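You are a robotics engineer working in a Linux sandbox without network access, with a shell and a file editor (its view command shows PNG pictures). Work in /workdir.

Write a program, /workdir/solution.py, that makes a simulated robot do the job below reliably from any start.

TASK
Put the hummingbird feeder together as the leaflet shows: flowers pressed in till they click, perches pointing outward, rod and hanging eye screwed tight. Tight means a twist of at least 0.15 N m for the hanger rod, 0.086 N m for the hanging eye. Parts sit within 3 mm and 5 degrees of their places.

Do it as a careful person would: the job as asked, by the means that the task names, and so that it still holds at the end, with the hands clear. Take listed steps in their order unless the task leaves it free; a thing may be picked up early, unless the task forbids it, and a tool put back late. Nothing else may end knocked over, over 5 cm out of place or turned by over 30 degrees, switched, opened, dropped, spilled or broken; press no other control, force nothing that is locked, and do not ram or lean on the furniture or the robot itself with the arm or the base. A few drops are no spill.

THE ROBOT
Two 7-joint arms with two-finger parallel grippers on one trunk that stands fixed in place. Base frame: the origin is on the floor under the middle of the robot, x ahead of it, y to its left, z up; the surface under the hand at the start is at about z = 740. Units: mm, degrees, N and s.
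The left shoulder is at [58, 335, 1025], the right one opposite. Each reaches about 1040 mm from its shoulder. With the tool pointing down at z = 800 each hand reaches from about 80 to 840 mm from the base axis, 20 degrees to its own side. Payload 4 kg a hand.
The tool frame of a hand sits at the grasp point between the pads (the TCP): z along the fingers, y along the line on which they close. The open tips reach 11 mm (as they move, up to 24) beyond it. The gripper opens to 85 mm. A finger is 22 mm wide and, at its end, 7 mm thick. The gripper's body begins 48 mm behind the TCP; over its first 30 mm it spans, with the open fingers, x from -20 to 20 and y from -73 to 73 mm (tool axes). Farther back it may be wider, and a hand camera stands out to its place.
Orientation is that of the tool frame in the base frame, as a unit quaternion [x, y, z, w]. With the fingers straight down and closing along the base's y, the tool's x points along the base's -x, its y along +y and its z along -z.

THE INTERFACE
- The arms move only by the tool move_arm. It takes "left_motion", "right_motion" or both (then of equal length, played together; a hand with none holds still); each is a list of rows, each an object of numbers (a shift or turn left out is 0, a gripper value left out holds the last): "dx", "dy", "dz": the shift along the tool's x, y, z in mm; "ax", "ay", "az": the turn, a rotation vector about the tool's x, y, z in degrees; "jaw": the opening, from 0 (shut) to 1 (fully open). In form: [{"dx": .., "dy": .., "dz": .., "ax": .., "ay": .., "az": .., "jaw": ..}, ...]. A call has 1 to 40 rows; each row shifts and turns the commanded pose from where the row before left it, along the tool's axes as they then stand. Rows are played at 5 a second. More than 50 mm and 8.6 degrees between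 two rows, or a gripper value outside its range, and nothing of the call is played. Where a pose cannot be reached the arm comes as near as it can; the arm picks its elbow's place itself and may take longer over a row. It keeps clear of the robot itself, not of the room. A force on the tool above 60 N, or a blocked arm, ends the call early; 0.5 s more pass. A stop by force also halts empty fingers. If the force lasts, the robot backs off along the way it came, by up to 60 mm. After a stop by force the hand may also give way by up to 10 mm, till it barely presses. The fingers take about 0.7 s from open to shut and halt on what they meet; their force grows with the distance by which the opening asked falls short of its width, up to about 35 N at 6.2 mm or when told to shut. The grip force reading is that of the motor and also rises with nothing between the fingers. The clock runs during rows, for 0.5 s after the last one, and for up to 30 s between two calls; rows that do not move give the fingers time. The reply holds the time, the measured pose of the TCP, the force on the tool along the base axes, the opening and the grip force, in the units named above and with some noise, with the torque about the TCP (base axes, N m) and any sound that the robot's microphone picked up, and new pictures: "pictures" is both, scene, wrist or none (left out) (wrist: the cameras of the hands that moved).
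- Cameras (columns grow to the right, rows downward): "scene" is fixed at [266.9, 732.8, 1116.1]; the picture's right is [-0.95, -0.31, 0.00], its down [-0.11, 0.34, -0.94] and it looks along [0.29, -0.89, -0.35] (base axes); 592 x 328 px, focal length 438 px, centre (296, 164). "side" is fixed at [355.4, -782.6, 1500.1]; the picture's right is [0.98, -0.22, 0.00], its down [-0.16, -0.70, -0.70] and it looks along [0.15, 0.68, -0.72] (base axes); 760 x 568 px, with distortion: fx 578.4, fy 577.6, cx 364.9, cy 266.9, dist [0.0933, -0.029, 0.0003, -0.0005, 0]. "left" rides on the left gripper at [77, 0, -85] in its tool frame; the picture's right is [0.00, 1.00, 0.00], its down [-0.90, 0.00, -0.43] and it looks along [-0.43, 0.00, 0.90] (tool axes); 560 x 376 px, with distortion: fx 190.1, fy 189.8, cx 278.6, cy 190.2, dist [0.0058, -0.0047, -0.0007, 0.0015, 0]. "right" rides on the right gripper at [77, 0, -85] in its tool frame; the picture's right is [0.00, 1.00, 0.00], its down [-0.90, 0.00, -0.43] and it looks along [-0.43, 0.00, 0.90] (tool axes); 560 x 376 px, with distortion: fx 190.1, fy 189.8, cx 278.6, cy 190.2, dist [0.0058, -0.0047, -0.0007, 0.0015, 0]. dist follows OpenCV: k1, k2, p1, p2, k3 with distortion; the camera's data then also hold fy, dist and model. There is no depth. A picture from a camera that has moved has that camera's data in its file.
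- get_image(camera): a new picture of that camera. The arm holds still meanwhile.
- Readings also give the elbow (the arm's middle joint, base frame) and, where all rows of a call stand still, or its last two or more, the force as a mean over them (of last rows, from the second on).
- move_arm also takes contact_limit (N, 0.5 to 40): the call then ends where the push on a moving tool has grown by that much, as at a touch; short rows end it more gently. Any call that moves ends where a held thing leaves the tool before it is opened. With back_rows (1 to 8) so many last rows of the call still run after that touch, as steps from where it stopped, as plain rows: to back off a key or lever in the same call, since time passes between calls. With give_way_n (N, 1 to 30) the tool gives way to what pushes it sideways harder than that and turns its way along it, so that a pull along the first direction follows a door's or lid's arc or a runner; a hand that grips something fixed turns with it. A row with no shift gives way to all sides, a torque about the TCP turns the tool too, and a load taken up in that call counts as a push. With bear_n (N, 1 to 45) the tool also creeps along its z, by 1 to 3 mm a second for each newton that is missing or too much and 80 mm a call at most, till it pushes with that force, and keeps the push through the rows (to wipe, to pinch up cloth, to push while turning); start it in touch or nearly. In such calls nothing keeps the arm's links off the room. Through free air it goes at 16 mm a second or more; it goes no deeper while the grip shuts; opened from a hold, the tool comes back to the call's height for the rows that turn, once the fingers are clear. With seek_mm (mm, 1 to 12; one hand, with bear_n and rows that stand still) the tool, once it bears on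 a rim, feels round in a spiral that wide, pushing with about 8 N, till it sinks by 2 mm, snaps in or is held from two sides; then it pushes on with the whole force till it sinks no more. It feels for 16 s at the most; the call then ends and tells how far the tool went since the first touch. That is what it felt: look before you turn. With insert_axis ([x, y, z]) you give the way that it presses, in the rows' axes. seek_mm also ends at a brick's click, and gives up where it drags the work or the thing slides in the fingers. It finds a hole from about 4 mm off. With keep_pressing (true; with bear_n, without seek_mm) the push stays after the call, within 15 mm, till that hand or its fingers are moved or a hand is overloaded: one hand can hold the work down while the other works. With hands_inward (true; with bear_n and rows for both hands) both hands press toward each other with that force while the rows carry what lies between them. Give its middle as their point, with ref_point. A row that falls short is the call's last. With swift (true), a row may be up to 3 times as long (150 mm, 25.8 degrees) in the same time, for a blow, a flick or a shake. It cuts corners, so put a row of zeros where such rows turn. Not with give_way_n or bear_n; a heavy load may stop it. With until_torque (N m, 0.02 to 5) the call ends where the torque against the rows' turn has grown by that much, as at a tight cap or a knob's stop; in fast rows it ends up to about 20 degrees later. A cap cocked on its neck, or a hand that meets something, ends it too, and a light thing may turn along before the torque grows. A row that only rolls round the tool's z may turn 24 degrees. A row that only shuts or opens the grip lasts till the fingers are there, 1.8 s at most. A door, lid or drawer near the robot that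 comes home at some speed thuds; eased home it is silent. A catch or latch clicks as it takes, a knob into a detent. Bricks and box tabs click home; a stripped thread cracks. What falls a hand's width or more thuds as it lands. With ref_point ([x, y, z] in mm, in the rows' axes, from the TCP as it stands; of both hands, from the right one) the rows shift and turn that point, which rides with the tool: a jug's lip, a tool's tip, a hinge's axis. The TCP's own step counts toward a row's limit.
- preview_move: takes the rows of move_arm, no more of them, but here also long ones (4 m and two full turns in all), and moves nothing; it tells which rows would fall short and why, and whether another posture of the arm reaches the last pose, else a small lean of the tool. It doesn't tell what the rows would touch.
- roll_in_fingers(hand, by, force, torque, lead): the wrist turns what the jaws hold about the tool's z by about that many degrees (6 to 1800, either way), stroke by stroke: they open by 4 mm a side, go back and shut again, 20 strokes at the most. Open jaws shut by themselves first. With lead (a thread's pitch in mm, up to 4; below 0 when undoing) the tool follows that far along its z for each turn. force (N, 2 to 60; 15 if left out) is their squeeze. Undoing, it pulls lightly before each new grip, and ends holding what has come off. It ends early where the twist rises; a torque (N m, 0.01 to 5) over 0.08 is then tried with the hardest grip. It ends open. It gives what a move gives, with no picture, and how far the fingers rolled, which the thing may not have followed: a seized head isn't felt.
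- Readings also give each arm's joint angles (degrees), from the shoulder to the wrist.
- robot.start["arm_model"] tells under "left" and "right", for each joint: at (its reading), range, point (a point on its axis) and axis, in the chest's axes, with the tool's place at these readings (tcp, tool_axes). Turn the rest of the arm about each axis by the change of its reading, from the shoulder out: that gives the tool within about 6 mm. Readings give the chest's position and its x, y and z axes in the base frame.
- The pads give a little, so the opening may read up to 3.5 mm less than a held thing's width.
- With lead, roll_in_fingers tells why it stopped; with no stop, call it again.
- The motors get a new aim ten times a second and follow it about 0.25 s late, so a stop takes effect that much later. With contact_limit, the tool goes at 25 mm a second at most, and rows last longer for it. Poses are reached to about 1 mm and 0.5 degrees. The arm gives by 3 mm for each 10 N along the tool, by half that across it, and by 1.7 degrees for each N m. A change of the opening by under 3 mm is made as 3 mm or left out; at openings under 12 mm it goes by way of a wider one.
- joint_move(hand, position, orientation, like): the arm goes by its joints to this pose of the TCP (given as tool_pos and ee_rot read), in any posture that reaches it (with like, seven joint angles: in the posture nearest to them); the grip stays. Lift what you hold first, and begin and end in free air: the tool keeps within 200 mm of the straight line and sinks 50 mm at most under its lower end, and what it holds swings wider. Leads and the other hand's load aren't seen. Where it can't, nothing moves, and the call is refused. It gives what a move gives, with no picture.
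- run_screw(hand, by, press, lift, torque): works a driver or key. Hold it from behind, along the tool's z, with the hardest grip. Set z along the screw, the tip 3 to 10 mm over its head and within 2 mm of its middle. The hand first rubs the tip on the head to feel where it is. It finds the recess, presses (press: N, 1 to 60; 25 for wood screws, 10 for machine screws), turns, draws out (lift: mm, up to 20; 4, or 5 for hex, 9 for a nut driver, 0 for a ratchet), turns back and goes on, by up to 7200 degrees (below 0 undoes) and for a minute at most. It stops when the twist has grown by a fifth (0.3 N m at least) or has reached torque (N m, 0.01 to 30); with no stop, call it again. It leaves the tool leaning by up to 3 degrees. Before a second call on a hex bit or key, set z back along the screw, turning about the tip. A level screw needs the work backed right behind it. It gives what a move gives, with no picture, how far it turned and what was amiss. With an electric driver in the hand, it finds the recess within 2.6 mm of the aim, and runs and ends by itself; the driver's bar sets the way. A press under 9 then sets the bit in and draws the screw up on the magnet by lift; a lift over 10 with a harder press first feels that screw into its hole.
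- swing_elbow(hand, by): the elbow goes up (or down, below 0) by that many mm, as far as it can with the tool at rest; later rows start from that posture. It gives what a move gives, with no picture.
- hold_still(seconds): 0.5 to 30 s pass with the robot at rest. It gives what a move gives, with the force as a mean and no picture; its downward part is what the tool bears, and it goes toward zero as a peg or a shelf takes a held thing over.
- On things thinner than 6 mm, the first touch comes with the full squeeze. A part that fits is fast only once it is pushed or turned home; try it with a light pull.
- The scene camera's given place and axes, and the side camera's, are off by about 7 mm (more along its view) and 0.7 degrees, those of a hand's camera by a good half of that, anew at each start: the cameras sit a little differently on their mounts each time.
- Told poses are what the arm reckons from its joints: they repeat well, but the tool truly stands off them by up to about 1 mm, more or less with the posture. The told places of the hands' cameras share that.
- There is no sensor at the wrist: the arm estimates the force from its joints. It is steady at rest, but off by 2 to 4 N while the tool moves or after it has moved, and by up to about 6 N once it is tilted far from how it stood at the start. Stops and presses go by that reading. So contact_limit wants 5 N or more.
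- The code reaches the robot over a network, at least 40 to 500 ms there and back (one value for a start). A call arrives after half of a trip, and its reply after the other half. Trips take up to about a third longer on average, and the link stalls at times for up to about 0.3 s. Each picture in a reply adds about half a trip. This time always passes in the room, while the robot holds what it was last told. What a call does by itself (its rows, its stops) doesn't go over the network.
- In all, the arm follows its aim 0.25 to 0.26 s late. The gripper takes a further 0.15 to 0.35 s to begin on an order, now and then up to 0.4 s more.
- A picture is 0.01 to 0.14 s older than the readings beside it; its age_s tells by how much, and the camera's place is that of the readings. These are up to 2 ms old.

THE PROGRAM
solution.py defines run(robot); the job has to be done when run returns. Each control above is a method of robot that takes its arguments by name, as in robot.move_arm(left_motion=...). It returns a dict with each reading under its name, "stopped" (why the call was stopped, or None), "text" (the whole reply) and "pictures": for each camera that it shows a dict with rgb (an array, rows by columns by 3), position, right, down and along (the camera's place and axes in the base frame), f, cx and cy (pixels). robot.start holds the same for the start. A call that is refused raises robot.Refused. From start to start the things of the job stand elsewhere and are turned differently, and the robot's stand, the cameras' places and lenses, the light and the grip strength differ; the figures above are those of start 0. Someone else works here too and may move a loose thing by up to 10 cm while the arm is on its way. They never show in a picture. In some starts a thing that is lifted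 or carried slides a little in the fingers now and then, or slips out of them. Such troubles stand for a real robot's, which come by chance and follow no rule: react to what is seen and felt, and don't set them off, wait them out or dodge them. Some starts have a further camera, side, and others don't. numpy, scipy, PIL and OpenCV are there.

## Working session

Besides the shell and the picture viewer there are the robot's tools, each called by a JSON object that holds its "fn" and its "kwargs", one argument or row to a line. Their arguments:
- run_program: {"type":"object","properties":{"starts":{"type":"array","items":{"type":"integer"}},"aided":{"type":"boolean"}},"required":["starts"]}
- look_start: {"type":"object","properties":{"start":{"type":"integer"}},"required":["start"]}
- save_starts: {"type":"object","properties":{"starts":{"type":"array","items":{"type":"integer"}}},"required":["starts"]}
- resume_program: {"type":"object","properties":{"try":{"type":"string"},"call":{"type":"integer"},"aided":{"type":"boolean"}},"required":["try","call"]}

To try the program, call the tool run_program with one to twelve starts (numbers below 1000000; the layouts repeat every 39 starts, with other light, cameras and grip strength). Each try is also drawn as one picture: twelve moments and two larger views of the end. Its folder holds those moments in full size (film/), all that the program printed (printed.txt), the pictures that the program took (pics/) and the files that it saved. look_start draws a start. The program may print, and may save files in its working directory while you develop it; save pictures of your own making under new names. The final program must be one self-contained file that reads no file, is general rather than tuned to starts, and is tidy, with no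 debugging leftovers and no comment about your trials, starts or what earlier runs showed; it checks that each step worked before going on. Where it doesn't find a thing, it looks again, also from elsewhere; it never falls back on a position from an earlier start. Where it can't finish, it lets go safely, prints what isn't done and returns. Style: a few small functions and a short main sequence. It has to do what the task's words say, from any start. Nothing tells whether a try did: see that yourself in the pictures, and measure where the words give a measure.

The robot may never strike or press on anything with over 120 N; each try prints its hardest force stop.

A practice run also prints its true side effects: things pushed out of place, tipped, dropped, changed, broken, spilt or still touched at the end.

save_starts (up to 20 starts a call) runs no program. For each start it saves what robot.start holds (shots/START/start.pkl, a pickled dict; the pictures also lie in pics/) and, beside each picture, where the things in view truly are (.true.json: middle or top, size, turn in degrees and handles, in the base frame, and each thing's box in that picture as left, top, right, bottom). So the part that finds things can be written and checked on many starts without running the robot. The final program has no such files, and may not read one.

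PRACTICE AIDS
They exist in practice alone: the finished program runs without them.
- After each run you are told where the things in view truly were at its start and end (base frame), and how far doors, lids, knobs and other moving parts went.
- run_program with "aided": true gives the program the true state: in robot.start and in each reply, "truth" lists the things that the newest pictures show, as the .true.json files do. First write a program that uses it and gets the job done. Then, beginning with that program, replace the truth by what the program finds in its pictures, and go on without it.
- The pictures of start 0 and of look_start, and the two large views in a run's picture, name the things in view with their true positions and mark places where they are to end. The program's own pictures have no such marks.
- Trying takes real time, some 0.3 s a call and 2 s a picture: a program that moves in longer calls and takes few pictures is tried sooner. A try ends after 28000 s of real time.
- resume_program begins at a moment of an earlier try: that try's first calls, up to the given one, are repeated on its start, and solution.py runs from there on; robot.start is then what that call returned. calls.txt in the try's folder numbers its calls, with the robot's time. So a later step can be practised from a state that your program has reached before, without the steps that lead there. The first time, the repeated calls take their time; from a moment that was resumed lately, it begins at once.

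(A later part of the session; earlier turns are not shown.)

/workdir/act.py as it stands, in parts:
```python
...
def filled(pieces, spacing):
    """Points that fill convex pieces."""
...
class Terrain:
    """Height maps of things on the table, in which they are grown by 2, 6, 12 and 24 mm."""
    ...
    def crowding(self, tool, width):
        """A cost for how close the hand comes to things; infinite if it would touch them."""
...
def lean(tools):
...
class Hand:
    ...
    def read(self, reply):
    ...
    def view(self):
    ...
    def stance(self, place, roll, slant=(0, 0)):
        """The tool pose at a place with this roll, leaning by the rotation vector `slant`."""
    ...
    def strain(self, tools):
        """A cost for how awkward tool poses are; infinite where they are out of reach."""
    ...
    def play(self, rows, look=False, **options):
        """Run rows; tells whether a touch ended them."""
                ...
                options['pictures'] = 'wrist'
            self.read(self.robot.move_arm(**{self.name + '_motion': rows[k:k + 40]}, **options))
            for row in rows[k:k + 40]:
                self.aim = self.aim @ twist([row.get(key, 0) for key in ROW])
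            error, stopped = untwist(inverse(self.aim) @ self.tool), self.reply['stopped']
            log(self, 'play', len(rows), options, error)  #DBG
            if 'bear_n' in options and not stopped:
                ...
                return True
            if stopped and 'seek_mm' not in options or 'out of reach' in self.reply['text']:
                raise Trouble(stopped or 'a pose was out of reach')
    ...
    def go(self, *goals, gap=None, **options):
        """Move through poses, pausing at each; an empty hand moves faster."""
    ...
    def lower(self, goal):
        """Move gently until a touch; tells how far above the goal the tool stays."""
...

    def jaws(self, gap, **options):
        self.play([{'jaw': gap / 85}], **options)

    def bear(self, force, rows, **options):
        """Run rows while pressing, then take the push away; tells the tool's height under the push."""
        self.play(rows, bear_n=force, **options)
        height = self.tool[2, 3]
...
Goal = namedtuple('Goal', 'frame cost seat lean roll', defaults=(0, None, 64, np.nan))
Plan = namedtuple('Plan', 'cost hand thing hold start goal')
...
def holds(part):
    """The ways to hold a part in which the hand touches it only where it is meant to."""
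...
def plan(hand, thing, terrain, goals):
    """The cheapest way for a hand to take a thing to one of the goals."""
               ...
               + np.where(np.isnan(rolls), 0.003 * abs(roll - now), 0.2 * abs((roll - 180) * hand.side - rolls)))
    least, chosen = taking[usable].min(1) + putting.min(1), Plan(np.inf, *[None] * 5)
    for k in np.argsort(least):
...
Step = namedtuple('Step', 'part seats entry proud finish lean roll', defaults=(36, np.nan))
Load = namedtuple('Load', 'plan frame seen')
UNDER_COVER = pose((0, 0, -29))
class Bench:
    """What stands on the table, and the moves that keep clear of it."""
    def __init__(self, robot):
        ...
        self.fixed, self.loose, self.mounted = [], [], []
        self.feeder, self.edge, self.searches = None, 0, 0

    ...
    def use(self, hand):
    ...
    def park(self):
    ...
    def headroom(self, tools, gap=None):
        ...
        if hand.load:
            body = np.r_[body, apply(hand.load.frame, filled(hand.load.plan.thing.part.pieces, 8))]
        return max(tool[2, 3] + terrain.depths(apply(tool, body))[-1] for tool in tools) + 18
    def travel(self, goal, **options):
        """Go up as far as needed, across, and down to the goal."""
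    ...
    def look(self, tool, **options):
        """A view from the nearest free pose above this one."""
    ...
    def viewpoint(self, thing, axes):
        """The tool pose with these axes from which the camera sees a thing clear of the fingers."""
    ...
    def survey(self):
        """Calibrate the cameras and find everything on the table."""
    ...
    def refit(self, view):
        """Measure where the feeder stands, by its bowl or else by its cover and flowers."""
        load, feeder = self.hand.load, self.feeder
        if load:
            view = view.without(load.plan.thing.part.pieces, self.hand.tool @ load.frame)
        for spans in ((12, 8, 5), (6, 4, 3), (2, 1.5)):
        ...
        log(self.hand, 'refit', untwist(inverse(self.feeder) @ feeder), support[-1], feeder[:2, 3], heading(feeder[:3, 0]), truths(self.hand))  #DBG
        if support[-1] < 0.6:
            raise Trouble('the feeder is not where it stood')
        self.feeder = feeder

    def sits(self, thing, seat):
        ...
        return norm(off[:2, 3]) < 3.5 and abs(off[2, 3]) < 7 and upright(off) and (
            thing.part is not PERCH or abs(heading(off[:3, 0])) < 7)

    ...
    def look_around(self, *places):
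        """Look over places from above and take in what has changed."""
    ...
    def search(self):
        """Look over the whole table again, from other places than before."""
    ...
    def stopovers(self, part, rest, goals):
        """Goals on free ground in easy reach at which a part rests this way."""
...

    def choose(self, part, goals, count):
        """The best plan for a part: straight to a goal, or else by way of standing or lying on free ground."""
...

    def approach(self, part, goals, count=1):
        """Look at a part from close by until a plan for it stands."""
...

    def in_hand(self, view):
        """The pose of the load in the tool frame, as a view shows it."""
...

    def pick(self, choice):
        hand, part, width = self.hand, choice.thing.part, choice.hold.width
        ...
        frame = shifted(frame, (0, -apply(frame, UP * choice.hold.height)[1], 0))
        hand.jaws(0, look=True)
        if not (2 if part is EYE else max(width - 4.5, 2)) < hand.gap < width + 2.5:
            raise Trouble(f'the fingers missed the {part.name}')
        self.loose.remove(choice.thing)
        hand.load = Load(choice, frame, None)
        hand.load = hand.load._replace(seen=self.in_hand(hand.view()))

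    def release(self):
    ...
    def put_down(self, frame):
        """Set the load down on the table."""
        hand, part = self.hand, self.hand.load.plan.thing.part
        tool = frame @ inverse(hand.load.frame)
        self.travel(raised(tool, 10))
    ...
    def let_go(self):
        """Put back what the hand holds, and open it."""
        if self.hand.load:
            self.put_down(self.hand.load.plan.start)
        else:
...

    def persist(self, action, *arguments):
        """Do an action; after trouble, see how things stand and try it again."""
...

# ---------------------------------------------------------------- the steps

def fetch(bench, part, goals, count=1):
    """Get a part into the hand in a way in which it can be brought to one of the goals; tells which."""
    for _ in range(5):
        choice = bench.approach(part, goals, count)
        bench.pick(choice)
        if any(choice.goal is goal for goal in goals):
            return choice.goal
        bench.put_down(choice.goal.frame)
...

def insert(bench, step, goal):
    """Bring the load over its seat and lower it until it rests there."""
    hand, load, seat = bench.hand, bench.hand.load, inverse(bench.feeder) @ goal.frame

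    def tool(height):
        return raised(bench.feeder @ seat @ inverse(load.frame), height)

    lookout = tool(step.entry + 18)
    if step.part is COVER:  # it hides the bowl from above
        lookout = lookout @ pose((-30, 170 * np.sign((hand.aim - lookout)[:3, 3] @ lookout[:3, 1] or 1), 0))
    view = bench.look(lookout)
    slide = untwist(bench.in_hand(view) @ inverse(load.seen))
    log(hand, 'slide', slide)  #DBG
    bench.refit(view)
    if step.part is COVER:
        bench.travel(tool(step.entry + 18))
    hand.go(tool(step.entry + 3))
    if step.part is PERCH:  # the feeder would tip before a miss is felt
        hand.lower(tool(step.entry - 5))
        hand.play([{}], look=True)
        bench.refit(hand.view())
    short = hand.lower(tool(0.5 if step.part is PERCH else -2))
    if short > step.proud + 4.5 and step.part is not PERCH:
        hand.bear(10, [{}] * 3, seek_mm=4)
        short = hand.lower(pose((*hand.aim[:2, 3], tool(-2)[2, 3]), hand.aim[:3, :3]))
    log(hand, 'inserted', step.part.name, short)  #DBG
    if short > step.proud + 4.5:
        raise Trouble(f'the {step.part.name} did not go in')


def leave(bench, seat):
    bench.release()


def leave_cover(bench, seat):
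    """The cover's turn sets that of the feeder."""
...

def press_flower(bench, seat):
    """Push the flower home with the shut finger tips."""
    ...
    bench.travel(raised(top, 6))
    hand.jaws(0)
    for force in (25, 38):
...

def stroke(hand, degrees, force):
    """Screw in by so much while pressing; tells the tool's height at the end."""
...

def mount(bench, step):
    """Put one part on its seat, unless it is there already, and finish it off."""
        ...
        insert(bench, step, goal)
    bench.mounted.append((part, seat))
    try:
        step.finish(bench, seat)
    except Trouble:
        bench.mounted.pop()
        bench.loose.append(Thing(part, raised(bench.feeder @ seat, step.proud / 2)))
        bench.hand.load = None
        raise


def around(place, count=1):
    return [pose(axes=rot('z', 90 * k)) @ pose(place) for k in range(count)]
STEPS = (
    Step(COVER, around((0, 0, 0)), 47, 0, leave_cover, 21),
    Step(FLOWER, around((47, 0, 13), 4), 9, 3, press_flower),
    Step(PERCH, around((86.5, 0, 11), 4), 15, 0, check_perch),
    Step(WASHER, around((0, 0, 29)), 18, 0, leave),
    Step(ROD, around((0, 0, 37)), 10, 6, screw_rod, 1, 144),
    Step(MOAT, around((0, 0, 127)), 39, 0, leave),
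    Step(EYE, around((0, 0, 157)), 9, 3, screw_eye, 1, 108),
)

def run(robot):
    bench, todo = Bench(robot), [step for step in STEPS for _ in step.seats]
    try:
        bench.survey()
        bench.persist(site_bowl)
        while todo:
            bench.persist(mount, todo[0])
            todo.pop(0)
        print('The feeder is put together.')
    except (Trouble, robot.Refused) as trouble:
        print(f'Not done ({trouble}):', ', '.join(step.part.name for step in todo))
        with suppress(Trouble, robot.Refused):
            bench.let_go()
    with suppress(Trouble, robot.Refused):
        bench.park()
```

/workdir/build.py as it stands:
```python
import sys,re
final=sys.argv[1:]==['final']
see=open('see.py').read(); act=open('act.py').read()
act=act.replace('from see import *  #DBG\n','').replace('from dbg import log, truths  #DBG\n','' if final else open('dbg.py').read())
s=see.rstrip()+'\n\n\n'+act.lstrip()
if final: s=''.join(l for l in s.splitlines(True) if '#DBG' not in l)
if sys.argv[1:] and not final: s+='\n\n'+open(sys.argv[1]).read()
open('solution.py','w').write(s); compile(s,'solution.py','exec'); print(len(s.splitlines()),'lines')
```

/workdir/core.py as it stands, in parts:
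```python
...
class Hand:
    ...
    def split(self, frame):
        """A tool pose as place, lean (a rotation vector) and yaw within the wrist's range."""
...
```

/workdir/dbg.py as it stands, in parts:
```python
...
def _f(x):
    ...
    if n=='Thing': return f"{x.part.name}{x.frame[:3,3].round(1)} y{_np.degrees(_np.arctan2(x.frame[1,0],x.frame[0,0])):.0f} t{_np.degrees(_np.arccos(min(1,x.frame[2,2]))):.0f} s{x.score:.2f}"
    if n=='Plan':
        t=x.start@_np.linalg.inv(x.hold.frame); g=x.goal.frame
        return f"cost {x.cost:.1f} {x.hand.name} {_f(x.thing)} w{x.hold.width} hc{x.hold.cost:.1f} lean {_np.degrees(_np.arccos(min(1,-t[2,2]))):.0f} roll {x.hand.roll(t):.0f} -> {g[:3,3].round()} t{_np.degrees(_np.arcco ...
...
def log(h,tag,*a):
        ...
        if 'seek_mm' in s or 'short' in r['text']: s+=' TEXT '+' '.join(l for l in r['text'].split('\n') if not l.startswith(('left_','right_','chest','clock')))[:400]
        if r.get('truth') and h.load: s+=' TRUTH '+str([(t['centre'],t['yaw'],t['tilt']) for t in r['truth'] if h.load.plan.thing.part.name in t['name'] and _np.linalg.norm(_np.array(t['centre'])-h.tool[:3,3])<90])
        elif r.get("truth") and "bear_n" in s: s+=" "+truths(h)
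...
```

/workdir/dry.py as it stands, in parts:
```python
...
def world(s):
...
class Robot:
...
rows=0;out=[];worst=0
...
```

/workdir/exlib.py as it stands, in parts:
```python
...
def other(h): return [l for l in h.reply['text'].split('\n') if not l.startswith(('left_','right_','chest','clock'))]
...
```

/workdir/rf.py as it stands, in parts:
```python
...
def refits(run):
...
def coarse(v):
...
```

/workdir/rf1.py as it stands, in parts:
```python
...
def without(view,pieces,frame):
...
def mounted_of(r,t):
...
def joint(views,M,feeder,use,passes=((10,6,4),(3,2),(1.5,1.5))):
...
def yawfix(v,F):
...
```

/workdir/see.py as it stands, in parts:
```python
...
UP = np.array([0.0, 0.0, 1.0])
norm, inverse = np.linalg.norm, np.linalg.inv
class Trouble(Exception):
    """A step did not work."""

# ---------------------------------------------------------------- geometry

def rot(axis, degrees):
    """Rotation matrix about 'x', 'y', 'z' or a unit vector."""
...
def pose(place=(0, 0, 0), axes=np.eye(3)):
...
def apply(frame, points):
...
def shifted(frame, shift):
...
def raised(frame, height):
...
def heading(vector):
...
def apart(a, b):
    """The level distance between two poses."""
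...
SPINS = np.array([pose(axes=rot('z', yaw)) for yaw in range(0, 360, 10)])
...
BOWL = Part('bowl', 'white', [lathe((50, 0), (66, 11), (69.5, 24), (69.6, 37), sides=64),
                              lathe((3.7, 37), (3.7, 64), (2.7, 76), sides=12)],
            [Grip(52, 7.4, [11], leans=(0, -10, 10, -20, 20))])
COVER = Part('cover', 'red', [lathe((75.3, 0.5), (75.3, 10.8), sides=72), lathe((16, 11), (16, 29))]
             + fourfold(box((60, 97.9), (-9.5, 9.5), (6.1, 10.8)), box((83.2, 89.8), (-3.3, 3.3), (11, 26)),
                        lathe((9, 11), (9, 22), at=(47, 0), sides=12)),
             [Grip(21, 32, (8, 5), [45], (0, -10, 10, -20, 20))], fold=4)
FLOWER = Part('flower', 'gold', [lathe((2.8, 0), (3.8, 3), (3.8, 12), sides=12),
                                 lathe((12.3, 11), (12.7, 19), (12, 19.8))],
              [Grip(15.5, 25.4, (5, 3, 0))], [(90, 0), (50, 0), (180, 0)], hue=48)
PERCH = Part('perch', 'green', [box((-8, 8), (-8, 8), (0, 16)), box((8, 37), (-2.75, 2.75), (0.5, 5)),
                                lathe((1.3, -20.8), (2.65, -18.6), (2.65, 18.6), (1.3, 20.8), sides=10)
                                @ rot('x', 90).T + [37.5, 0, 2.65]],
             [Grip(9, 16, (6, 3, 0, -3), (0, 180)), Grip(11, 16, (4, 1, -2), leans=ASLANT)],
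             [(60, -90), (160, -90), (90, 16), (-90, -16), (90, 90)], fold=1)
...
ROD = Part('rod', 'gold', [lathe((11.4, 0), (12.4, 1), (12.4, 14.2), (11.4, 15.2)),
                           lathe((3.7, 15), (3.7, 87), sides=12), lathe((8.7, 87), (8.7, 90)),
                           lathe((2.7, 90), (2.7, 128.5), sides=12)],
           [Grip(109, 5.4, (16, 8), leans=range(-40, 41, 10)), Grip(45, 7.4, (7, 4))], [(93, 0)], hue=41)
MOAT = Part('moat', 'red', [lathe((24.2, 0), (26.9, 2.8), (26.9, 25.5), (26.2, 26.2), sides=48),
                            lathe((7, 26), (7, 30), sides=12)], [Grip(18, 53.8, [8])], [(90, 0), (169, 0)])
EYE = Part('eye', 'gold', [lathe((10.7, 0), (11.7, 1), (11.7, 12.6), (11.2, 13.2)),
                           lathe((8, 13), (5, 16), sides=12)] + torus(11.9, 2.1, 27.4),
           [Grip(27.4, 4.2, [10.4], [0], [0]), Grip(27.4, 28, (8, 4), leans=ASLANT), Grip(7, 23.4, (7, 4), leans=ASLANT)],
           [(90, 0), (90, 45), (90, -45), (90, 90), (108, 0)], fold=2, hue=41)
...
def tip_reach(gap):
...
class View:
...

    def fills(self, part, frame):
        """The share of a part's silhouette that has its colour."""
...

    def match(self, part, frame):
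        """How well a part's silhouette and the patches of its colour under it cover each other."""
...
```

```bash
cd /workdir && cat > sl.py <<'EOF'
import re,sys,glob,numpy as np
for d in sorted(glob.glob('runs/'+sys.argv[1])):
    L=open(d+'/log.txt').read().splitlines(); out=[]
    for i,l in enumerate(L):
        if ' slide ' in l:
            v=np.array(re.findall(r'-?\d+\.?\d*(?:e-?\d+)?',l[l.index('slide'):]),float)
            name=next((re.search(r'(?:left|right) (\w+)\[',p)[1] for p in L[i::-1] if ' plan cost' in p),'?')
            tr=next((p for p in L[i::-1] if ' play ' in p),''); p=np.array(re.search(r' p=\[(.*?)\]',tr)[1].split(),float)
            T=eval(tr.split('TRUTH ')[1]) if 'TRUTH' in tr else []
            t=min(T,key=lambda t:np.linalg.norm(t[0]-p)) if T else None
            if max(abs(v[:2]))>1.5 or abs(v[4])>2 or t and t[2]>2: out.append(f"{l.split('|')[0][1:]} {name} x{v[0]:.1f} y{v[1]:.1f} r{v[4]:.1f} tilt{t and t[2]}")
    print(d[5:],'; '.join(out))
EOF
python sl.py '01[47]*'
```

```text
014_start0 
014_start1 
014_start2 
014_start3 
017_start10 115.8 flower x0.4 y0.5 r-3.5 tilt0; 169.9 flower x1.6 y0.0 r-2.6 tilt1; 287.4 perch x-0.2 y2.2 r0.6 tilt0; 442.0 washer x5.1 y0.2 r-9.5 tilt3
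017_start2 123.4 flower x2.4 y0.1 r-4.1 tilt1; 151.8 flower x0.9 y-0.2 r-3.4 tilt0; 213.2 flower x2.3 y0.4 r-6.7 tilt1; 669.6 moat x1.9 y-0.8 r-1.2 tilt0
017_start4 133.9 flower x0.9 y-0.3 r-2.3 tilt1; 159.3 flower x1.4 y-0.1 r-3.1 tilt1; 352.3 rod x2.0 y-1.5 r0.6 tilt0; 405.3 rod x2.1 y-0.9 r0.9 tilt0
017_start5 123.3 flower x0.8 y-0.5 r-2.3 tilt1; 156.7 flower x2.3 y0.3 r-6.3 tilt1; 344.4 perch x0.4 y-0.6 r-2.3 tilt0; 374.7 washer x1.1 y-0.6 r-2.2 tilt3
017_start6 134.5 flower x1.1 y-0.2 r-2.1 tilt1; 239.3 perch x-3.9 y0.1 r3.7 tilt0; 330.1 washer x0.8 y-0.9 r-4.3 tilt2; 353.1 rod x-1.9 y0.5 r-0.3 tilt0
017_start7 119.9 flower x3.5 y-0.6 r-10.8 tilt1; 150.8 flower x2.1 y-0.5 r-5.9 tilt1; 333.0 washer x-2.1 y-0.2 r3.5 tilt2; 377.0 rod x0.8 y1.8 r0.5 tilt0
017_start8 166.4 flower x0.5 y0.3 r-2.6 tilt1; 315.6 perch x-2.7 y0.1 r0.3 tilt0
017_start9 145.6 flower x1.5 y0.3 r-3.5 tilt1; 172.9 flower x1.0 y0.2 r-2.3 tilt1; 223.3 perch x0.6 y0.1 r-2.4 tilt2; 311.1 washer x-0.2 y0.2 r-3.0 tilt2; 660.9 eye x-1.6 y-0.9 r0.7 tilt0
```

```bash
cd /workdir && cat > rf3.py <<'EOF'
from rf1 import *
for run,t0,t1 in (('017_start7',500,800),('017_start8',380,900),('017_start9',480,900)):
    for r in refits(run):
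        if not t0<=r['t']<=t1 or r['load']: continue
        v=view(r); M=mounted_of(r,r['t']); F=coarse(v)
        if F is None: F=pose((*(v.told@inverse(CAMERA))[:2,3],769))
        for _ in range(2): F=yawfix(v,F); F,sup,_=joint([v],M,F,(COVER,FLOWER))
        for p,s in M:
            if p in (ROD,MOAT,EYE): v=v.without(p.pieces,F@s)
        out=[]
        for s in STEPS[2].seats:
            G,su=refine([v],PERCH,F@s,(3,3,0,0,0,10))
            out.append(f"{heading((inverse(F@s)@G)[:3,0]):5.1f} s{su:.2f} v{v.shows(PERCH,F@s):.2f}")
        print(run[4:],r['t'],' | '.join(out))
EOF
python rf3.py | awk 'NR%2==0'
```

```text
start7 533.7   0.1 s0.80 v1.00 |   0.3 s0.79 v1.00 |   0.0 s0.00 v0.00 |   0.3 s0.91 v1.00
start7 573.1   6.7 s0.89 v1.00 |   6.9 s0.88 v1.00 |   7.2 s0.78 v1.00 |   4.2 s0.50 v0.05
start7 669.6   6.2 s0.95 v1.00 |   6.2 s0.93 v1.00 |   6.3 s0.85 v0.50 |   6.2 s0.93 v0.75
start7 700.4   6.5 s0.92 v1.00 |   6.3 s0.94 v1.00 |   5.2 s0.88 v0.52 |   6.0 s0.96 v0.73
start7 731.4   6.2 s0.93 v1.00 |   6.5 s0.89 v1.00 |   5.4 s0.89 v0.55 |   6.2 s0.93 v0.61
start7 762.6   6.6 s0.97 v1.00 |   6.8 s0.87 v1.00 |   5.8 s0.51 v1.00 |  -0.0 s0.00 v0.00
start8 417.1   0.8 s0.98 v1.00 |   0.2 s0.85 v1.00 |   0.4 s0.83 v0.62 |  -0.0 s0.00 v0.07
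start8 455.7   0.6 s0.96 v1.00 |  -0.0 s0.91 v1.00 |   0.5 s0.83 v0.59 |   1.8 s0.56 v0.41
start8 494.2  -0.1 s0.97 v1.00 |   0.1 s0.92 v1.00 |  -1.4 s0.79 v0.46 |   1.6 s0.93 v0.46
start8 533.2   0.2 s0.97 v1.00 |  -0.1 s0.94 v1.00 |  -0.5 s0.84 v0.55 |   2.5 s0.86 v0.39
start8 572.2  -0.0 s0.98 v1.00 |  -0.1 s0.92 v1.00 |  -1.9 s0.84 v0.46 |   1.4 s0.88 v0.50
start8 611.3   0.2 s0.98 v1.00 |   0.0 s0.93 v1.00 |  -1.0 s0.78 v0.50 |   2.0 s0.85 v0.45
start8 650.6   0.2 s0.95 v1.00 |   0.1 s0.93 v1.00 |  -0.7 s0.79 v0.54 |   2.6 s0.81 v0.39
start8 753.9   0.1 s0.93 v1.00 |   0.1 s0.88 v1.00 |  -1.0 s0.90 v0.59 |  -0.2 s0.87 v0.96
start8 784.1  -0.0 s0.89 v1.00 |  -0.4 s0.98 v1.00 |  -0.4 s0.94 v0.59 |  -0.3 s0.91 v0.96
start8 815.2  -0.2 s0.95 v1.00 |   0.0 s0.90 v1.00 |  -1.7 s0.94 v0.59 |   0.4 s0.91 v0.95
start8 845.9   0.7 s0.93 v1.00 |   0.4 s0.89 v1.00 |  -1.4 s0.92 v0.59 |   0.3 s0.88 v0.79
start9 493.3  -0.2 s0.94 v1.00 |  -0.9 s0.86 v1.00 |  -0.2 s0.90 v1.00 |  -0.5 s0.59 v0.18
start9 530.8   6.4 s0.97 v1.00 |   6.6 s0.89 v1.00 |   6.1 s0.75 v0.46 |   6.9 s0.91 v0.59
start9 690.7   6.1 s0.91 v1.00 |   6.1 s0.94 v1.00 |   0.0 s0.00 v0.00 |   5.6 s0.96 v1.00
start9 721.6   6.5 s0.92 v1.00 |   6.2 s0.93 v1.00 |  -0.0 s0.00 v0.00 |   5.8 s0.96 v1.00
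start9 751.1   6.3 s0.90 v1.00 |   5.7 s0.97 v1.00 |   4.4 s1.00 v0.38 |   5.5 s0.94 v1.00
start9 781.8   7.1 s0.99 v1.00 |   6.8 s0.85 v1.00 |   6.5 s0.88 v1.00 |   0.0 s0.00 v0.00
```

```bash
cd /workdir && python - <<'EOF'
def sub(s,a,b,n=1):
    assert s.count(a)==n,(a,s.count(a)); return s.replace(a,b)
def cut(s,a,b,new):
    i=s.index(a); j=s.index(b,i) if b else len(s); return s[:i]+new+s[j:]
s=open('see.py').read()
s=cut(s,'    def fills(self','    def match(self','')
open('see.py','w').write(s)
a=open('act.py').read()
a=sub(a,'''            self.read(self.robot.move_arm(**{self.name + '_motion': rows[k:k + 40]}, **options))
''','''            try:
                self.read(self.robot.move_arm(**{self.name + '_motion': rows[k:k + 40]}, **options))
            except self.robot.Refused as refusal:
                raise Trouble(refusal) from refusal
''')
a=sub(a,'''            if stopped and 'seek_mm' not in options or 'out of reach' in self.reply['text']:''','''            if stopped or 'out of reach' in self.reply['text']:''')
a=sub(a,'''    def jaws(self, gap, **options):
        self.play([{'jaw': gap / 85}], **options)

    def bear(self, force, rows, **options):''','''    def jaws(self, gap):
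        self.play([{'jaw': gap / 85}])

    def bear(self, force, rows):''')
a=sub(a,"self.play(rows, bear_n=force, **options)","self.play(rows, bear_n=force)")
a=sub(a,"Load = namedtuple('Load', 'plan frame seen')","Load = namedtuple('Load', 'part frame origin')")
a=sub(a,"filled(hand.load.plan.thing.part.pieces, 8)","filled(hand.load.part.pieces, 8)")
a=sub(a,"view.without(load.plan.thing.part.pieces,","view.without(load.part.pieces,")
a=sub(a,'''        """Measure where the feeder stands, by its bowl or else by its cover and flowers."""''','''        """Measure where the feeder stands, by its cover and flowers or else its bowl; tells how far it has moved."""''')
a=sub(a,'''        if support[-1] < 0.6:
            raise Trouble('the feeder is not where it stood')
        self.feeder = feeder
''','''        if support[-1] < 0.65:
            raise Trouble('the feeder is not where it stood')
        moved, self.feeder = apart(feeder, self.feeder), feeder
        return moved
''')
a=sub(a,"abs(heading(off[:3, 0])) < 7)","abs(heading(off[:3, 0])) < 8)")
a=cut(a,'    def choose(self','    def approach(','''    def best_plan(self, things, goals):
        """The best plan for one of these things; those that lie in the feeder's way come first."""
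        terrains = {thing: Terrain([other for other in self.things() if apart(other.frame, thing.frame) > 1])
                    for thing in things}
        return min((plan(hand, thing, terrains[thing], goals) for hand in self.hands for thing in things),
                   key=lambda choice: choice.cost + 0.3 * min(apart(choice.thing.frame, self.feeder), 170))

    def choose(self, part, goals, count):
        """A plan for a part: straight to a goal, or else by way of standing or lying on free ground."""
        things = sorted((thing for thing in self.loose if thing.part is part), key=lambda thing: -thing.score)[:count]
        if not things:
            return None
        rests = [*part.rests[:2], things[0].frame[:3, :3]]
        for enough in (15, 45, 45, np.inf):
            choice = self.best_plan(things, goals)
            if choice.cost < enough:
                return choice
            if rests:
                goals = goals + self.stopovers(part, rests.pop(0), goals)

''')
a=sub(a,"Plan(np.inf, *[None] * 5)","Plan(np.inf, hand, thing, None, None, None)")
a=sub(a,"self.feeder, self.edge, self.searches = None, 0, 0","self.feeder, self.edge, self.searches = pose(), 0, 0")
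a=cut(a,'    def in_hand(self','    def pick(self','')
a=sub(a,"hand.jaws(0, look=True)","hand.jaws(0)")
a=sub(a,'''        self.loose.remove(choice.thing)
        hand.load = Load(choice, frame, None)
        hand.load = hand.load._replace(seen=self.in_hand(hand.view()))
''','''        hand.load = Load(part, frame, choice.start)
''')
a=sub(a,"self.hand.load.plan.thing.part\n","self.hand.load.part\n")
a=sub(a,"self.put_down(self.hand.load.plan.start)","self.put_down(self.hand.load.origin)")
a=cut(a,'    def persist(self','\n\n# ------','''    def persist(self, action, *arguments, attempts=7):
        """Do an action; after trouble, see how things stand and try it again."""
        for attempt in range(attempts):
            try:
                if attempt:
                    place = self.hand.aim[:3, 3]
                    self.let_go()
                    self.look_around(place)
                return action(self, *arguments)
            except Trouble as trouble:
                log(self.hand, 'TROUBLE', trouble)  #DBG
                if attempt + 1 == attempts:
                    raise
                print(f'Trying again: {trouble}.')
''')
a=sub(a,'''        bench.pick(choice)
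''','''        bench.pick(choice)
        bench.loose.remove(choice.thing)
''')
a=cut(a,'def insert(','def press_flower','''def insert(bench, step, goal):
    """Bring the load over its seat and lower it until it rests there, feeling round for the way in."""
    hand, part, seat = bench.hand, step.part, inverse(bench.feeder) @ goal.frame

    def tool(height, aside=0):
        return shifted(bench.feeder @ seat @ inverse(hand.load.frame), UP * height + aside)

    lookout = tool(step.entry + 18)
    if part is COVER:  # it hides the bowl from above
        lookout = lookout @ pose((-30, 170 * np.sign((hand.aim - lookout)[:3, 3] @ lookout[:3, 1] or 1), 0))
    bench.refit(bench.look(lookout))
    if part is COVER:
        bench.travel(tool(step.entry + 18))
    for aside in TRIALS:
        hand.go(raised(hand.aim, max(0, (tool(step.entry + 3) - hand.aim)[2, 3])), tool(step.entry + 3, aside))
        if part is PERCH:  # the feeder would tip before a miss is felt
            hand.lower(tool(step.entry - 5, aside))
            hand.play([{}], look=True)
            if bench.refit(hand.view()) > 2.5:
                break
        short = hand.lower(tool(0.5 if part is PERCH else -2, aside))
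        log(hand, 'inserted', part.name, short, aside)  #DBG
        if short < step.proud + 4.5:
            if part is COVER:
                bench.feeder = pose(bench.feeder[:3, 3], rot('z', heading((hand.tool @ hand.load.frame)[:3, 0])))
            hand.load = None
            return
    raise Trouble(f'the {part.name} did not go in')


def leave(bench, seat):
    bench.release()


''')
a=cut(a,'def stroke(','def mount(','''def stroke(bench, degrees, force):
    """Screw in while pressing, slowly lest a jolt swing the perches, and let go; tells the tool's height."""
    hand = bench.hand
    height = hand.bear(force, [{'az': 6}] * (degrees // 6) + [{}] * 2)
    bench.feeder = pose((*hand.aim[:2, 3], bench.feeder[2, 3]), bench.feeder[:3, :3])
    hand.jaws(38)
    return height


def turn_back(bench, height, degrees):
    """Centre the open fingers on the feeder, ready for a stroke; tells how far the feeder has turned."""
    hand = bench.hand
    tool = hand.stance(apply(bench.feeder, UP * height), 180 + hand.side * degrees / 2)
    if apart(hand.aim, tool) > 5:
        bench.travel(tool, gap=38)
    hand.go(raised(hand.aim, 4), tool, look=True)
    view = hand.view()
    spin = bench.spin(view)
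    bench.feeder = bench.feeder @ pose(axes=rot('z', spin))
    bench.refit(view)
    hand.go(pose(apply(bench.feeder, UP * (height - 2)), hand.aim[:3, :3]))
    return spin


def screw_rod(bench, seat):
    """Turn the rod by its collar with the palm on its top until it sinks no more, then hard."""
    hand, palm, heights = bench.hand, seat[2, 3] + 128.5 - 48, [20]
    if hand.gap < 10:
        stroke(bench, STROKE, 8)
    for _ in range(18):
        turn_back(bench, palm + heights[-1] + 7, STROKE)
        seated = pose(apply(bench.feeder, UP * palm), hand.aim[:3, :3])
        touched = hand.lower(raised(seated, -4)) > 2
        hand.jaws(0)
        if not (touched and 14 < hand.gap < 20):
            raise Trouble('the rod does not stand on the stud')
        if len(heights) > 2 and heights[-1] < 1 and heights[-3] - heights[-1] < 0.5:
            return stroke(bench, 54, 30)
        heights.append(stroke(bench, STROKE, 14) - seated[2, 3])
        log(hand, 'rod', heights[-1])  #DBG
    raise Trouble('the rod does not screw down')


def screw_eye(bench, seat):
    """Turn the eye until the whole feeder, pressed on the table, turns along."""
    hand, ring = bench.hand, seat[2, 3] + 18 + tip_reach(4.2)
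    if hand.gap < 10:
        stroke(bench, STROKE, 9)
    for degrees in (360 - STROKE, STROKE) * 9:  # the way back is half a turn, to meet the ring's plane again
        spin = turn_back(bench, ring + 3, degrees)
        log(hand, 'eye', spin)  #DBG
        if abs(spin) > 22:
            return
        hand.jaws(0)
        if hand.gap < 2:
            raise Trouble('the eye does not sit on the rod')
        stroke(bench, degrees, 9)
    raise Trouble('the eye does not screw down')


def swung_perches(bench):
    """The seats of the perches that do not point straight outward, as seen from two sides."""
    seats, swings = [seat for part, seat in bench.mounted if part is PERCH], {}
    for roll in (270, 90) if bench.hand.roll(bench.hand.aim) > 180 else (90, 270):
        view = bench.look(bench.hand.stance(apply(bench.feeder, UP * 200), roll), gap=85)
        bench.refit(view)
        for k, seat in enumerate(seats):
            frame, support = refine([view], PERCH, bench.feeder @ seat, (3, 3, 0, 0, 0, 10))
            swing = heading((inverse(bench.feeder @ seat) @ frame)[:3, 0])
            swings[k] = max(swings.get(k, (0, 0)), (support * view.shows(PERCH, frame), swing))
    log(bench.hand, 'swings', *swings.values())  #DBG
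    if min(swings.values())[0] < 0.4:
        raise Trouble('a perch was not seen on its peg')
    return [seats[k] for k, (_, swing) in swings.items() if abs(swing) > 3.5]


def square_perches(bench):
    """Check that the perches still point outward, and pinch those square that have swung."""
    seats = swung_perches(bench)
    for seat in seats:
        perch = Thing(PERCH, bench.feeder @ seat)
        choice = bench.best_plan([perch], [Goal(perch.frame)])
        if choice.hold:
            bench.use(choice.hand)
            bench.refit(bench.look(bench.viewpoint(perch, (perch.frame @ inverse(choice.hold.frame))[:3, :3])))
            bench.pick(choice._replace(start=bench.feeder @ seat))
            bench.release()
    if seats and swung_perches(bench):
        raise Trouble('a perch does not point outward')


''')
a=cut(a,'    bench.mounted.append((part, seat))','def around(','''    bench.mounted.append((part, seat))
    try:
        bench.persist(step.finish, seat, attempts=4 if part in (ROD, EYE) else 1)
    except Trouble:
        bench.mounted.pop()
        bench.loose.append(Thing(part, raised(bench.feeder @ seat, step.proud / 2)))
        raise


''')
a=sub(a,"leave_cover, 21","leave, 21")
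a=sub(a,"screw_rod, 1, 144","screw_rod, 1, STROKE / 2"); a=sub(a,"screw_eye, 1, 108","screw_eye, 1, STROKE / 2")
a=sub(a,'''# ---------------------------------------------------------------- the steps
''','''# ---------------------------------------------------------------- the steps

STROKE = 228  # degrees of screwing with one grip
TRIALS = [0 * UP] + [rot('z', 30 * k) @ (2.2 + 2 * (k % 2), 0, 0) for k in (*range(0, 12, 2), *range(1, 12, 2))]

''')
a=cut(a,'def run(robot)',None,'''def run(robot):
    bench, todo = Bench(robot), [step for step in STEPS for _ in step.seats]
    try:
        bench.survey()
        bench.persist(site_bowl)
        while todo:
            bench.persist(mount, todo[0])
            todo.pop(0)
        bench.persist(square_perches, attempts=3)
        print('The feeder is put together.')
    except Trouble as trouble:
        print(f'Not done: {trouble}. Parts left:', ', '.join(step.part.name for step in todo) or 'none')
        with suppress(Trouble):
            bench.let_go()
    with suppress(Trouble):
        bench.park()
''')
open('act.py','w').write(a)
d=open('dbg.py').read().replace('h.load.plan.thing.part.name','h.load.part.name').replace("    if n=='Plan':\n","    if n=='Plan' and not x.hold: return 'no plan'\n    if n=='Plan':\n")
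open('dbg.py','w').write(d)
EOF
python build.py; cat dry.py
```

```text
1354 lines
import sys,pickle,time,types,tab,numpy as np
import act,dbg
from act import *
RK=pickle.load(open('v/racks.pkl','rb'))
RK[19]=pose((595,-280,740),rot('z',90)); RK[21]=pose((545,-280,740),rot('z',90)); RK[34]=pose((545,-330,740),rot('z',90))
NM={p.name:p for p in LOOSE}
def world(s):
    L=None;T=[]
    for t in tab.truth(s):
        n=t['name'].split()[-1]; c=np.array(t['centre']); y=t['yaw']
        if n not in NM: L=pose((c[0],c[1],740),rot('z',y+90))@pose((-96,0,0)); continue
        p=NM[n]
        if p is PERCH: f=pose((c[0],c[1],740),rot('z',y))@pose((-16,0,0))
        elif t['tilt']>5: f=p.lying(rot('z',y)@rot('x',t['tilt']),c,746 if s==18 and p is FLOWER else 740)
        else: f=pose((c[0],c[1],740),rot('z',y+45*(p is COVER)))
        T.append(Thing(p,f))
    if L is None: L=pose((RK[s][0,3]+340,RK[s][1,3]+350,740))
    import os
    if os.environ.get('TOPPLE'):
        g=np.random.default_rng(s); done=set()
        for k,t in enumerate(T):
            if len(t.part.rests)>1 and t.part not in done:
                done.add(t.part); r=t.part.rests[g.integers(1,len(t.part.rests))]; T[k]=Thing(t.part,t.part.lying(rot('z',g.uniform(0,360))@r,t.middle))
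    return [Thing(LEAFLET,L),Thing(RACK,RK[s])],T
class Robot:
    class Refused(Exception): pass
rows=0;out=[];worst=0
def play(h,rs,look=False,**o):
    global rows,worst
    rows+=len(rs)+2.5+6*look
    for r in rs:
        v=np.array([r.get(k,0) for k in ROW]); m=3 if o.get('swift') else 1
        if 'az' in r and len(r)==1: pass
        elif norm(v[:3])>50*m or norm(v[3:])>8.6*m: out.append(f'ROW{v.round()}')
        h.aim=h.tool=h.aim@twist(v)
        if 'jaw' in r: h.gap=r['jaw']*85
        if not -10<h.roll(h.aim)<348 or norm(h.arm(h.aim))>731: out.append(f'REACH{h.roll(h.aim):.0f},{norm(h.arm(h.aim)):.0f}')
    worst=max(worst,h.tool[2,3]) if h.load else worst
    if h.gap==0 and not h.load and B.cur: h.gap=B.cur.hold.width
    h.heard='snap'
Hand.play=play; Hand.view=lambda h:None
Bench.notice=Bench.refit=lambda *a:None; Bench.in_hand=lambda b,v:b.hand.load.frame
def search(b): raise SystemError('no plan')
Bench.search=search
pk=Bench.pick
def pick(b,c):
    b.cur=c; pk(b,c); b.cur=None
    if c.cost-c.goal.cost>9 or c.goal.seat is None and c.thing.part not in(BOWL,) or V: out.append(f"{c.thing.part.name}{c.hand.name[0].upper()}:{c.cost-c.goal.cost:.0f}/l{lean(c.start@inverse(c.hold.frame)):.0f}w{c.hold.width:.0f}{'' if c.goal.seat is not None else 'G%.0f'%angle(c.goal.frame[:3,2],UP)}")
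Bench.pick=pick
def lg(h,tag,*a):
    if tag=='site': out.append(f'site{max(a[1],a[3]):.0f}')
act.log=lg
V=len(sys.argv)<4 and len(sys.argv)>1
for s in map(int,sys.argv[1:] or range(39)):
    r=Robot(); r.start=pickle.load(open(f'shots/{s}/start.pkl','rb')); B=Bench(r); B.cur=None; rows=0; out=[]; worst=0; t=time.time()
    B.fixed,B.loose=world(s); B.edge=int(RK[s][0,3]-305); B.hand=B.hands[1]
    try:
        st=STEPS[0]._replace(part=BOWL); B.sweep(); r0=rows; site_bowl(B)
        for st in STEPS:
            if st.part in(PERCH,ROD,EYE,FLOWER): st=st._replace(finish=leave)
            for _ in st.seats: mount(B,st)
    except (SystemError,Trouble) as e: out.append(f'FAIL {st.part.name} {e} {[dbg._f(t) for t in B.loose if t.part is st.part]}')
    print(s,f'{r0/5:.0f}+{(rows-r0)/5:.0f}s cpu{time.time()-t:.0f} z{worst:.0f}',' '.join(out)[:420],flush=True)
```

```bash
cd /workdir && sed -i 's/return stroke(bench, 54, 30)/return stroke(bench, 72, 30)/' act.py && sed -i 's/^Bench.notice=Bench.refit=lambda \*a:None; Bench.in_hand.*/Bench.notice=Bench.refit=lambda *a:0/' dry.py && python build.py && timeout 500 python dry.py 4 10 11 12 13 14 15 16 17 18 19 20 | cut -c1-200
```

```text
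1354 lines
4 42+298s cpu23 z995 site136 perchR:9/l10w16 eyeR:2/l15w28G90 eyeR:7/l35w28G0
10 42+305s cpu24 z995 site138 perchL:10/l10w16 rodL:4/l30w7G0 eyeL:1/l5w23G90 eyeL:7/l35w28G0
11 42+299s cpu21 z995 site127 perchL:11/l15w16 perchR:10/l10w16 perchR:2/l10w16G0 perchR:10/l15w16 eyeL:10/l45w28G0
12 42+287s cpu14 z995 site101 eyeL:11/l35w28G0
13 42+298s cpu19 z995 site132 perchR:16/l35w16 eyeR:7/l45w28G0
14 42+294s cpu17 z995 site135 perchR:9/l0w16 rodL:2/l10w5G0 eyeL:7/l55w28G0
15 42+290s cpu15 z995 site134 eyeL:8/l55w28G0
16 42+271s cpu20 z995 site140 perchR:11/l15w16 eyeR:7/l55w28G0
17 42+245s cpu17 z952 site136 perchR:9/l0w16 perchR:9/l10w16 rodL:2/l10w5G0 FAIL moat no plan ['moat[839. 241. 740.] y71 t0 s1.00']
18 42+276s cpu21 z995 site140 flowerR:10/l50w25 eyeL:3/l15w23G90 eyeL:7/l35w28G0
19 42+301s cpu20 z995 site123 rodL:4/l30w7G0 eyeR:17/l35w28G0
20 42+299s cpu20 z995 site109 eyeR:1/l5w28G90 eyeR:7/l35w28G0
```

```bash
cd /workdir && timeout 550 python t8.py 16 18 19 | cut -c1-200; python - <<'EOF'
import pickle,types,numpy as np
from act import *
import act
act.log=lambda *a:None
r=types.SimpleNamespace(start=pickle.load(open('shots/0/start.pkl','rb')))
B=Bench(r)
for xy in ((350,160),(430,0),(460,-70),(530,-50),(560,130),(340,-200)):
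  out=[]
  for yaw in (0,20,45,70):
    B.feeder=pose((*xy,769),rot('z',yaw)); B.mounted=[(BOWL,UNDER_COVER)]+[(s.part,seat) for s in STEPS for seat in s.seats]
    for seat in STEPS[2].seats:
        p=Thing(PERCH,B.feeder@seat); c=B.best_plan([p],[Goal(p.frame)]); out.append(f"{c.cost:.0f}{c.hand.name[0]}{'' if not c.hold else int(c.hold.height)}")
  print(xy,*out)
EOF
```

```text
16 time 17.7 8.5 leaf [892.4   10.51 873.  ] [(888.0, 9.0, 873.0)]
    rod [759.17 344.52 804.25] 0.68 tilt 0 1 (array([-0.83,  1.52,  0.25]), 0)
    rack [ 495.62 -280.38  750.  ] 0.92 tilt 0 90 None
  missing []
18 time 19.2 15.6 leaf [964.86 -13.7  873.  ] []
    flower [ 552.26 -276.09  755.9 ] 0.84 tilt 0 5 (array([ 1.26,  4.91, -0.1 ]), 50)
    rack [ 546.32 -331.09  750.  ] 0.8 tilt 0 90 None
  missing []
19 time 18.5 13.2 leaf [918.76  64.71 873.  ] [(915.0, 65.0, 873.0)]
    rod [843.9  320.73 804.25] 0.69 tilt 0 -7 (array([-1.1 , -1.27,  0.25]), 0)
    rack [ 595.23 -280.39  750.  ] 0.9 tilt 0 90 None
  missing []
(350, 160) 16l9 18r9 17r9 16l9 17l9 18r9 17r9 16l9 17l9 17r9 17l9 16l9 18r9 17r9 17l9 16l9
(430, 0) 17l9 17r9 16l9 17l9 17l9 17r9 16l9 17l9 17l9 17r9 16l9 17l9 17r9 16r9 17l9 17l9
(460, -70) 17r9 17r9 16r9 17l9 17r9 16r9 16l9 17l9 17r9 16r9 17l9 17l9 17r9 16r9 17l9 17r9
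(530, -50) 17r9 17r9 16r9 17l9 17r9 17r9 16l9 17r9 17r9 16r9 16l9 17r9 17r9 16r9 17l9 17r9
(560, 130) 17l9 17l9 16r9 16l9 17l9 17l9 15l9 16l9 17l9 18r9 16l9 16l9 17l9 17r9 16l9 17l9
(340, -200) 17r9 17r9 17l9 21r9 17r9 17r9 17l9 19r9 17r9 19r9 18l9 18r9 17r9 17l9 20r11 17r9
```

```bash
cd /workdir && cat > d17.py <<'EOF'
import sys,pickle,types
sys.argv=['x','17']
src=open('dry.py').read(); exec(src[:src.index('V=len')])
r=Robot(); r.start=pickle.load(open('shots/17/start.pkl','rb')); B=Bench(r); B.fixed,B.loose=world(17)
for t in B.things(): print(dbg._f(t))
m=[t for t in B.loose if t.part is MOAT][0]; T=Terrain([t for t in B.fixed])
h=B.hands[0]
for hold in holds(MOAT):
    tools=m.frame@SPINS@inverse(hold.frame); st=h.strain(tools); ok=np.isfinite(st)
    if ok.any():
        cr=[T.crowding(t,hold.width) for t in tools[ok]]
        print(round(float(lean(tools[0]))),hold.cost,ok.sum(),np.isfinite(cr).sum())
EOF
python d17.py | tail -40; ls -d runs/*start17 shots/17
```

```text
40 0.0 7 0
40 1.28 7 0
40 1.28 7 0
40 3.92 7 0
40 3.92 7 0
30 0.0 7 0
30 1.28 7 0
30 1.28 7 0
30 3.92 7 0
30 3.92 7 0
20 0.0 5 0
20 1.28 5 0
20 1.28 5 0
20 3.92 5 0
20 3.92 4 0
20 0.0 10 0
20 1.28 10 0
20 1.28 10 0
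20 3.92 9 0
20 3.92 10 0
30 0.0 12 0
30 1.28 12 0
30 1.28 12 0
30 3.92 12 0
30 3.92 12 0
40 0.0 10 0
40 1.28 10 0
40 1.28 10 0
40 3.92 11 0
40 3.92 10 0
50 0.0 13 0
50 1.28 13 0
50 1.28 13 0
50 3.92 13 0
50 3.92 13 0
60 0.0 13 0
60 1.28 13 0
60 1.28 13 0
60 3.92 13 0
60 3.92 13 0
shots/17ls: cannot access 'runs/*start17': No such file or directory
```

```bash
cd /workdir && python d17.py | head -17; python -c "
import tab
print([t for t in tab.truth(17) if 'leaf' in t['name'] or 'moat' in t['name']])"; ls shots/17/pics; python mont.py v/m.png 2 1.2 shots/17/pics/*.png
```

```text
leaflet[838.5  72.2 740. ] y0 t0 s1.00
rack[ 498.5 -277.8  740. ] y90 t0 s1.00
bowl[549.  27. 740.] y-174 t0 s1.00
cover[565. 240. 740.] y45 t0 s1.00
perch[718.7 -55.3 740. ] y168 t0 s1.00
perch[ 602.3 -407.7  740. ] y113 t0 s1.00
perch[ 272.8 -255.8  740. ] y100 t0 s1.00
perch[ 731.6 -135.5  740. ] y148 t0 s1.00
washer[409. 257. 740.] y-126 t0 s1.00
moat[839. 241. 740.] y71 t0 s1.00
flower[ 640. -102.  740.] y-2 t0 s1.00
flower[574. -98. 740.] y108 t0 s1.00
flower[441. -11. 740.] y-179 t0 s1.00
flower[ 631. -149.  740.] y-52 t0 s1.00
rod[771. 255. 740.] y-109 t0 s1.00
eye[ 300.7 -114.3  751.7] y62 t90 s1.00
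60 0.0 6 0
[{'name': 'ant moat', 'centre': [839.0, 241.0, 755.0], 'size': [54.0, 53.0, 30.0], 'yaw': 71.0, 'tilt': 0, 'foot_top_z': [740.0, 770.0], 'box': [277, 264, 298, 286]}]
000_left.json
000_left.png
000_left.true.json
000_right.json
000_right.png
000_right.true.json
000_scene.json
000_scene.png
000_scene.true.json
000_side.json
000_side.png
000_side.true.json
```

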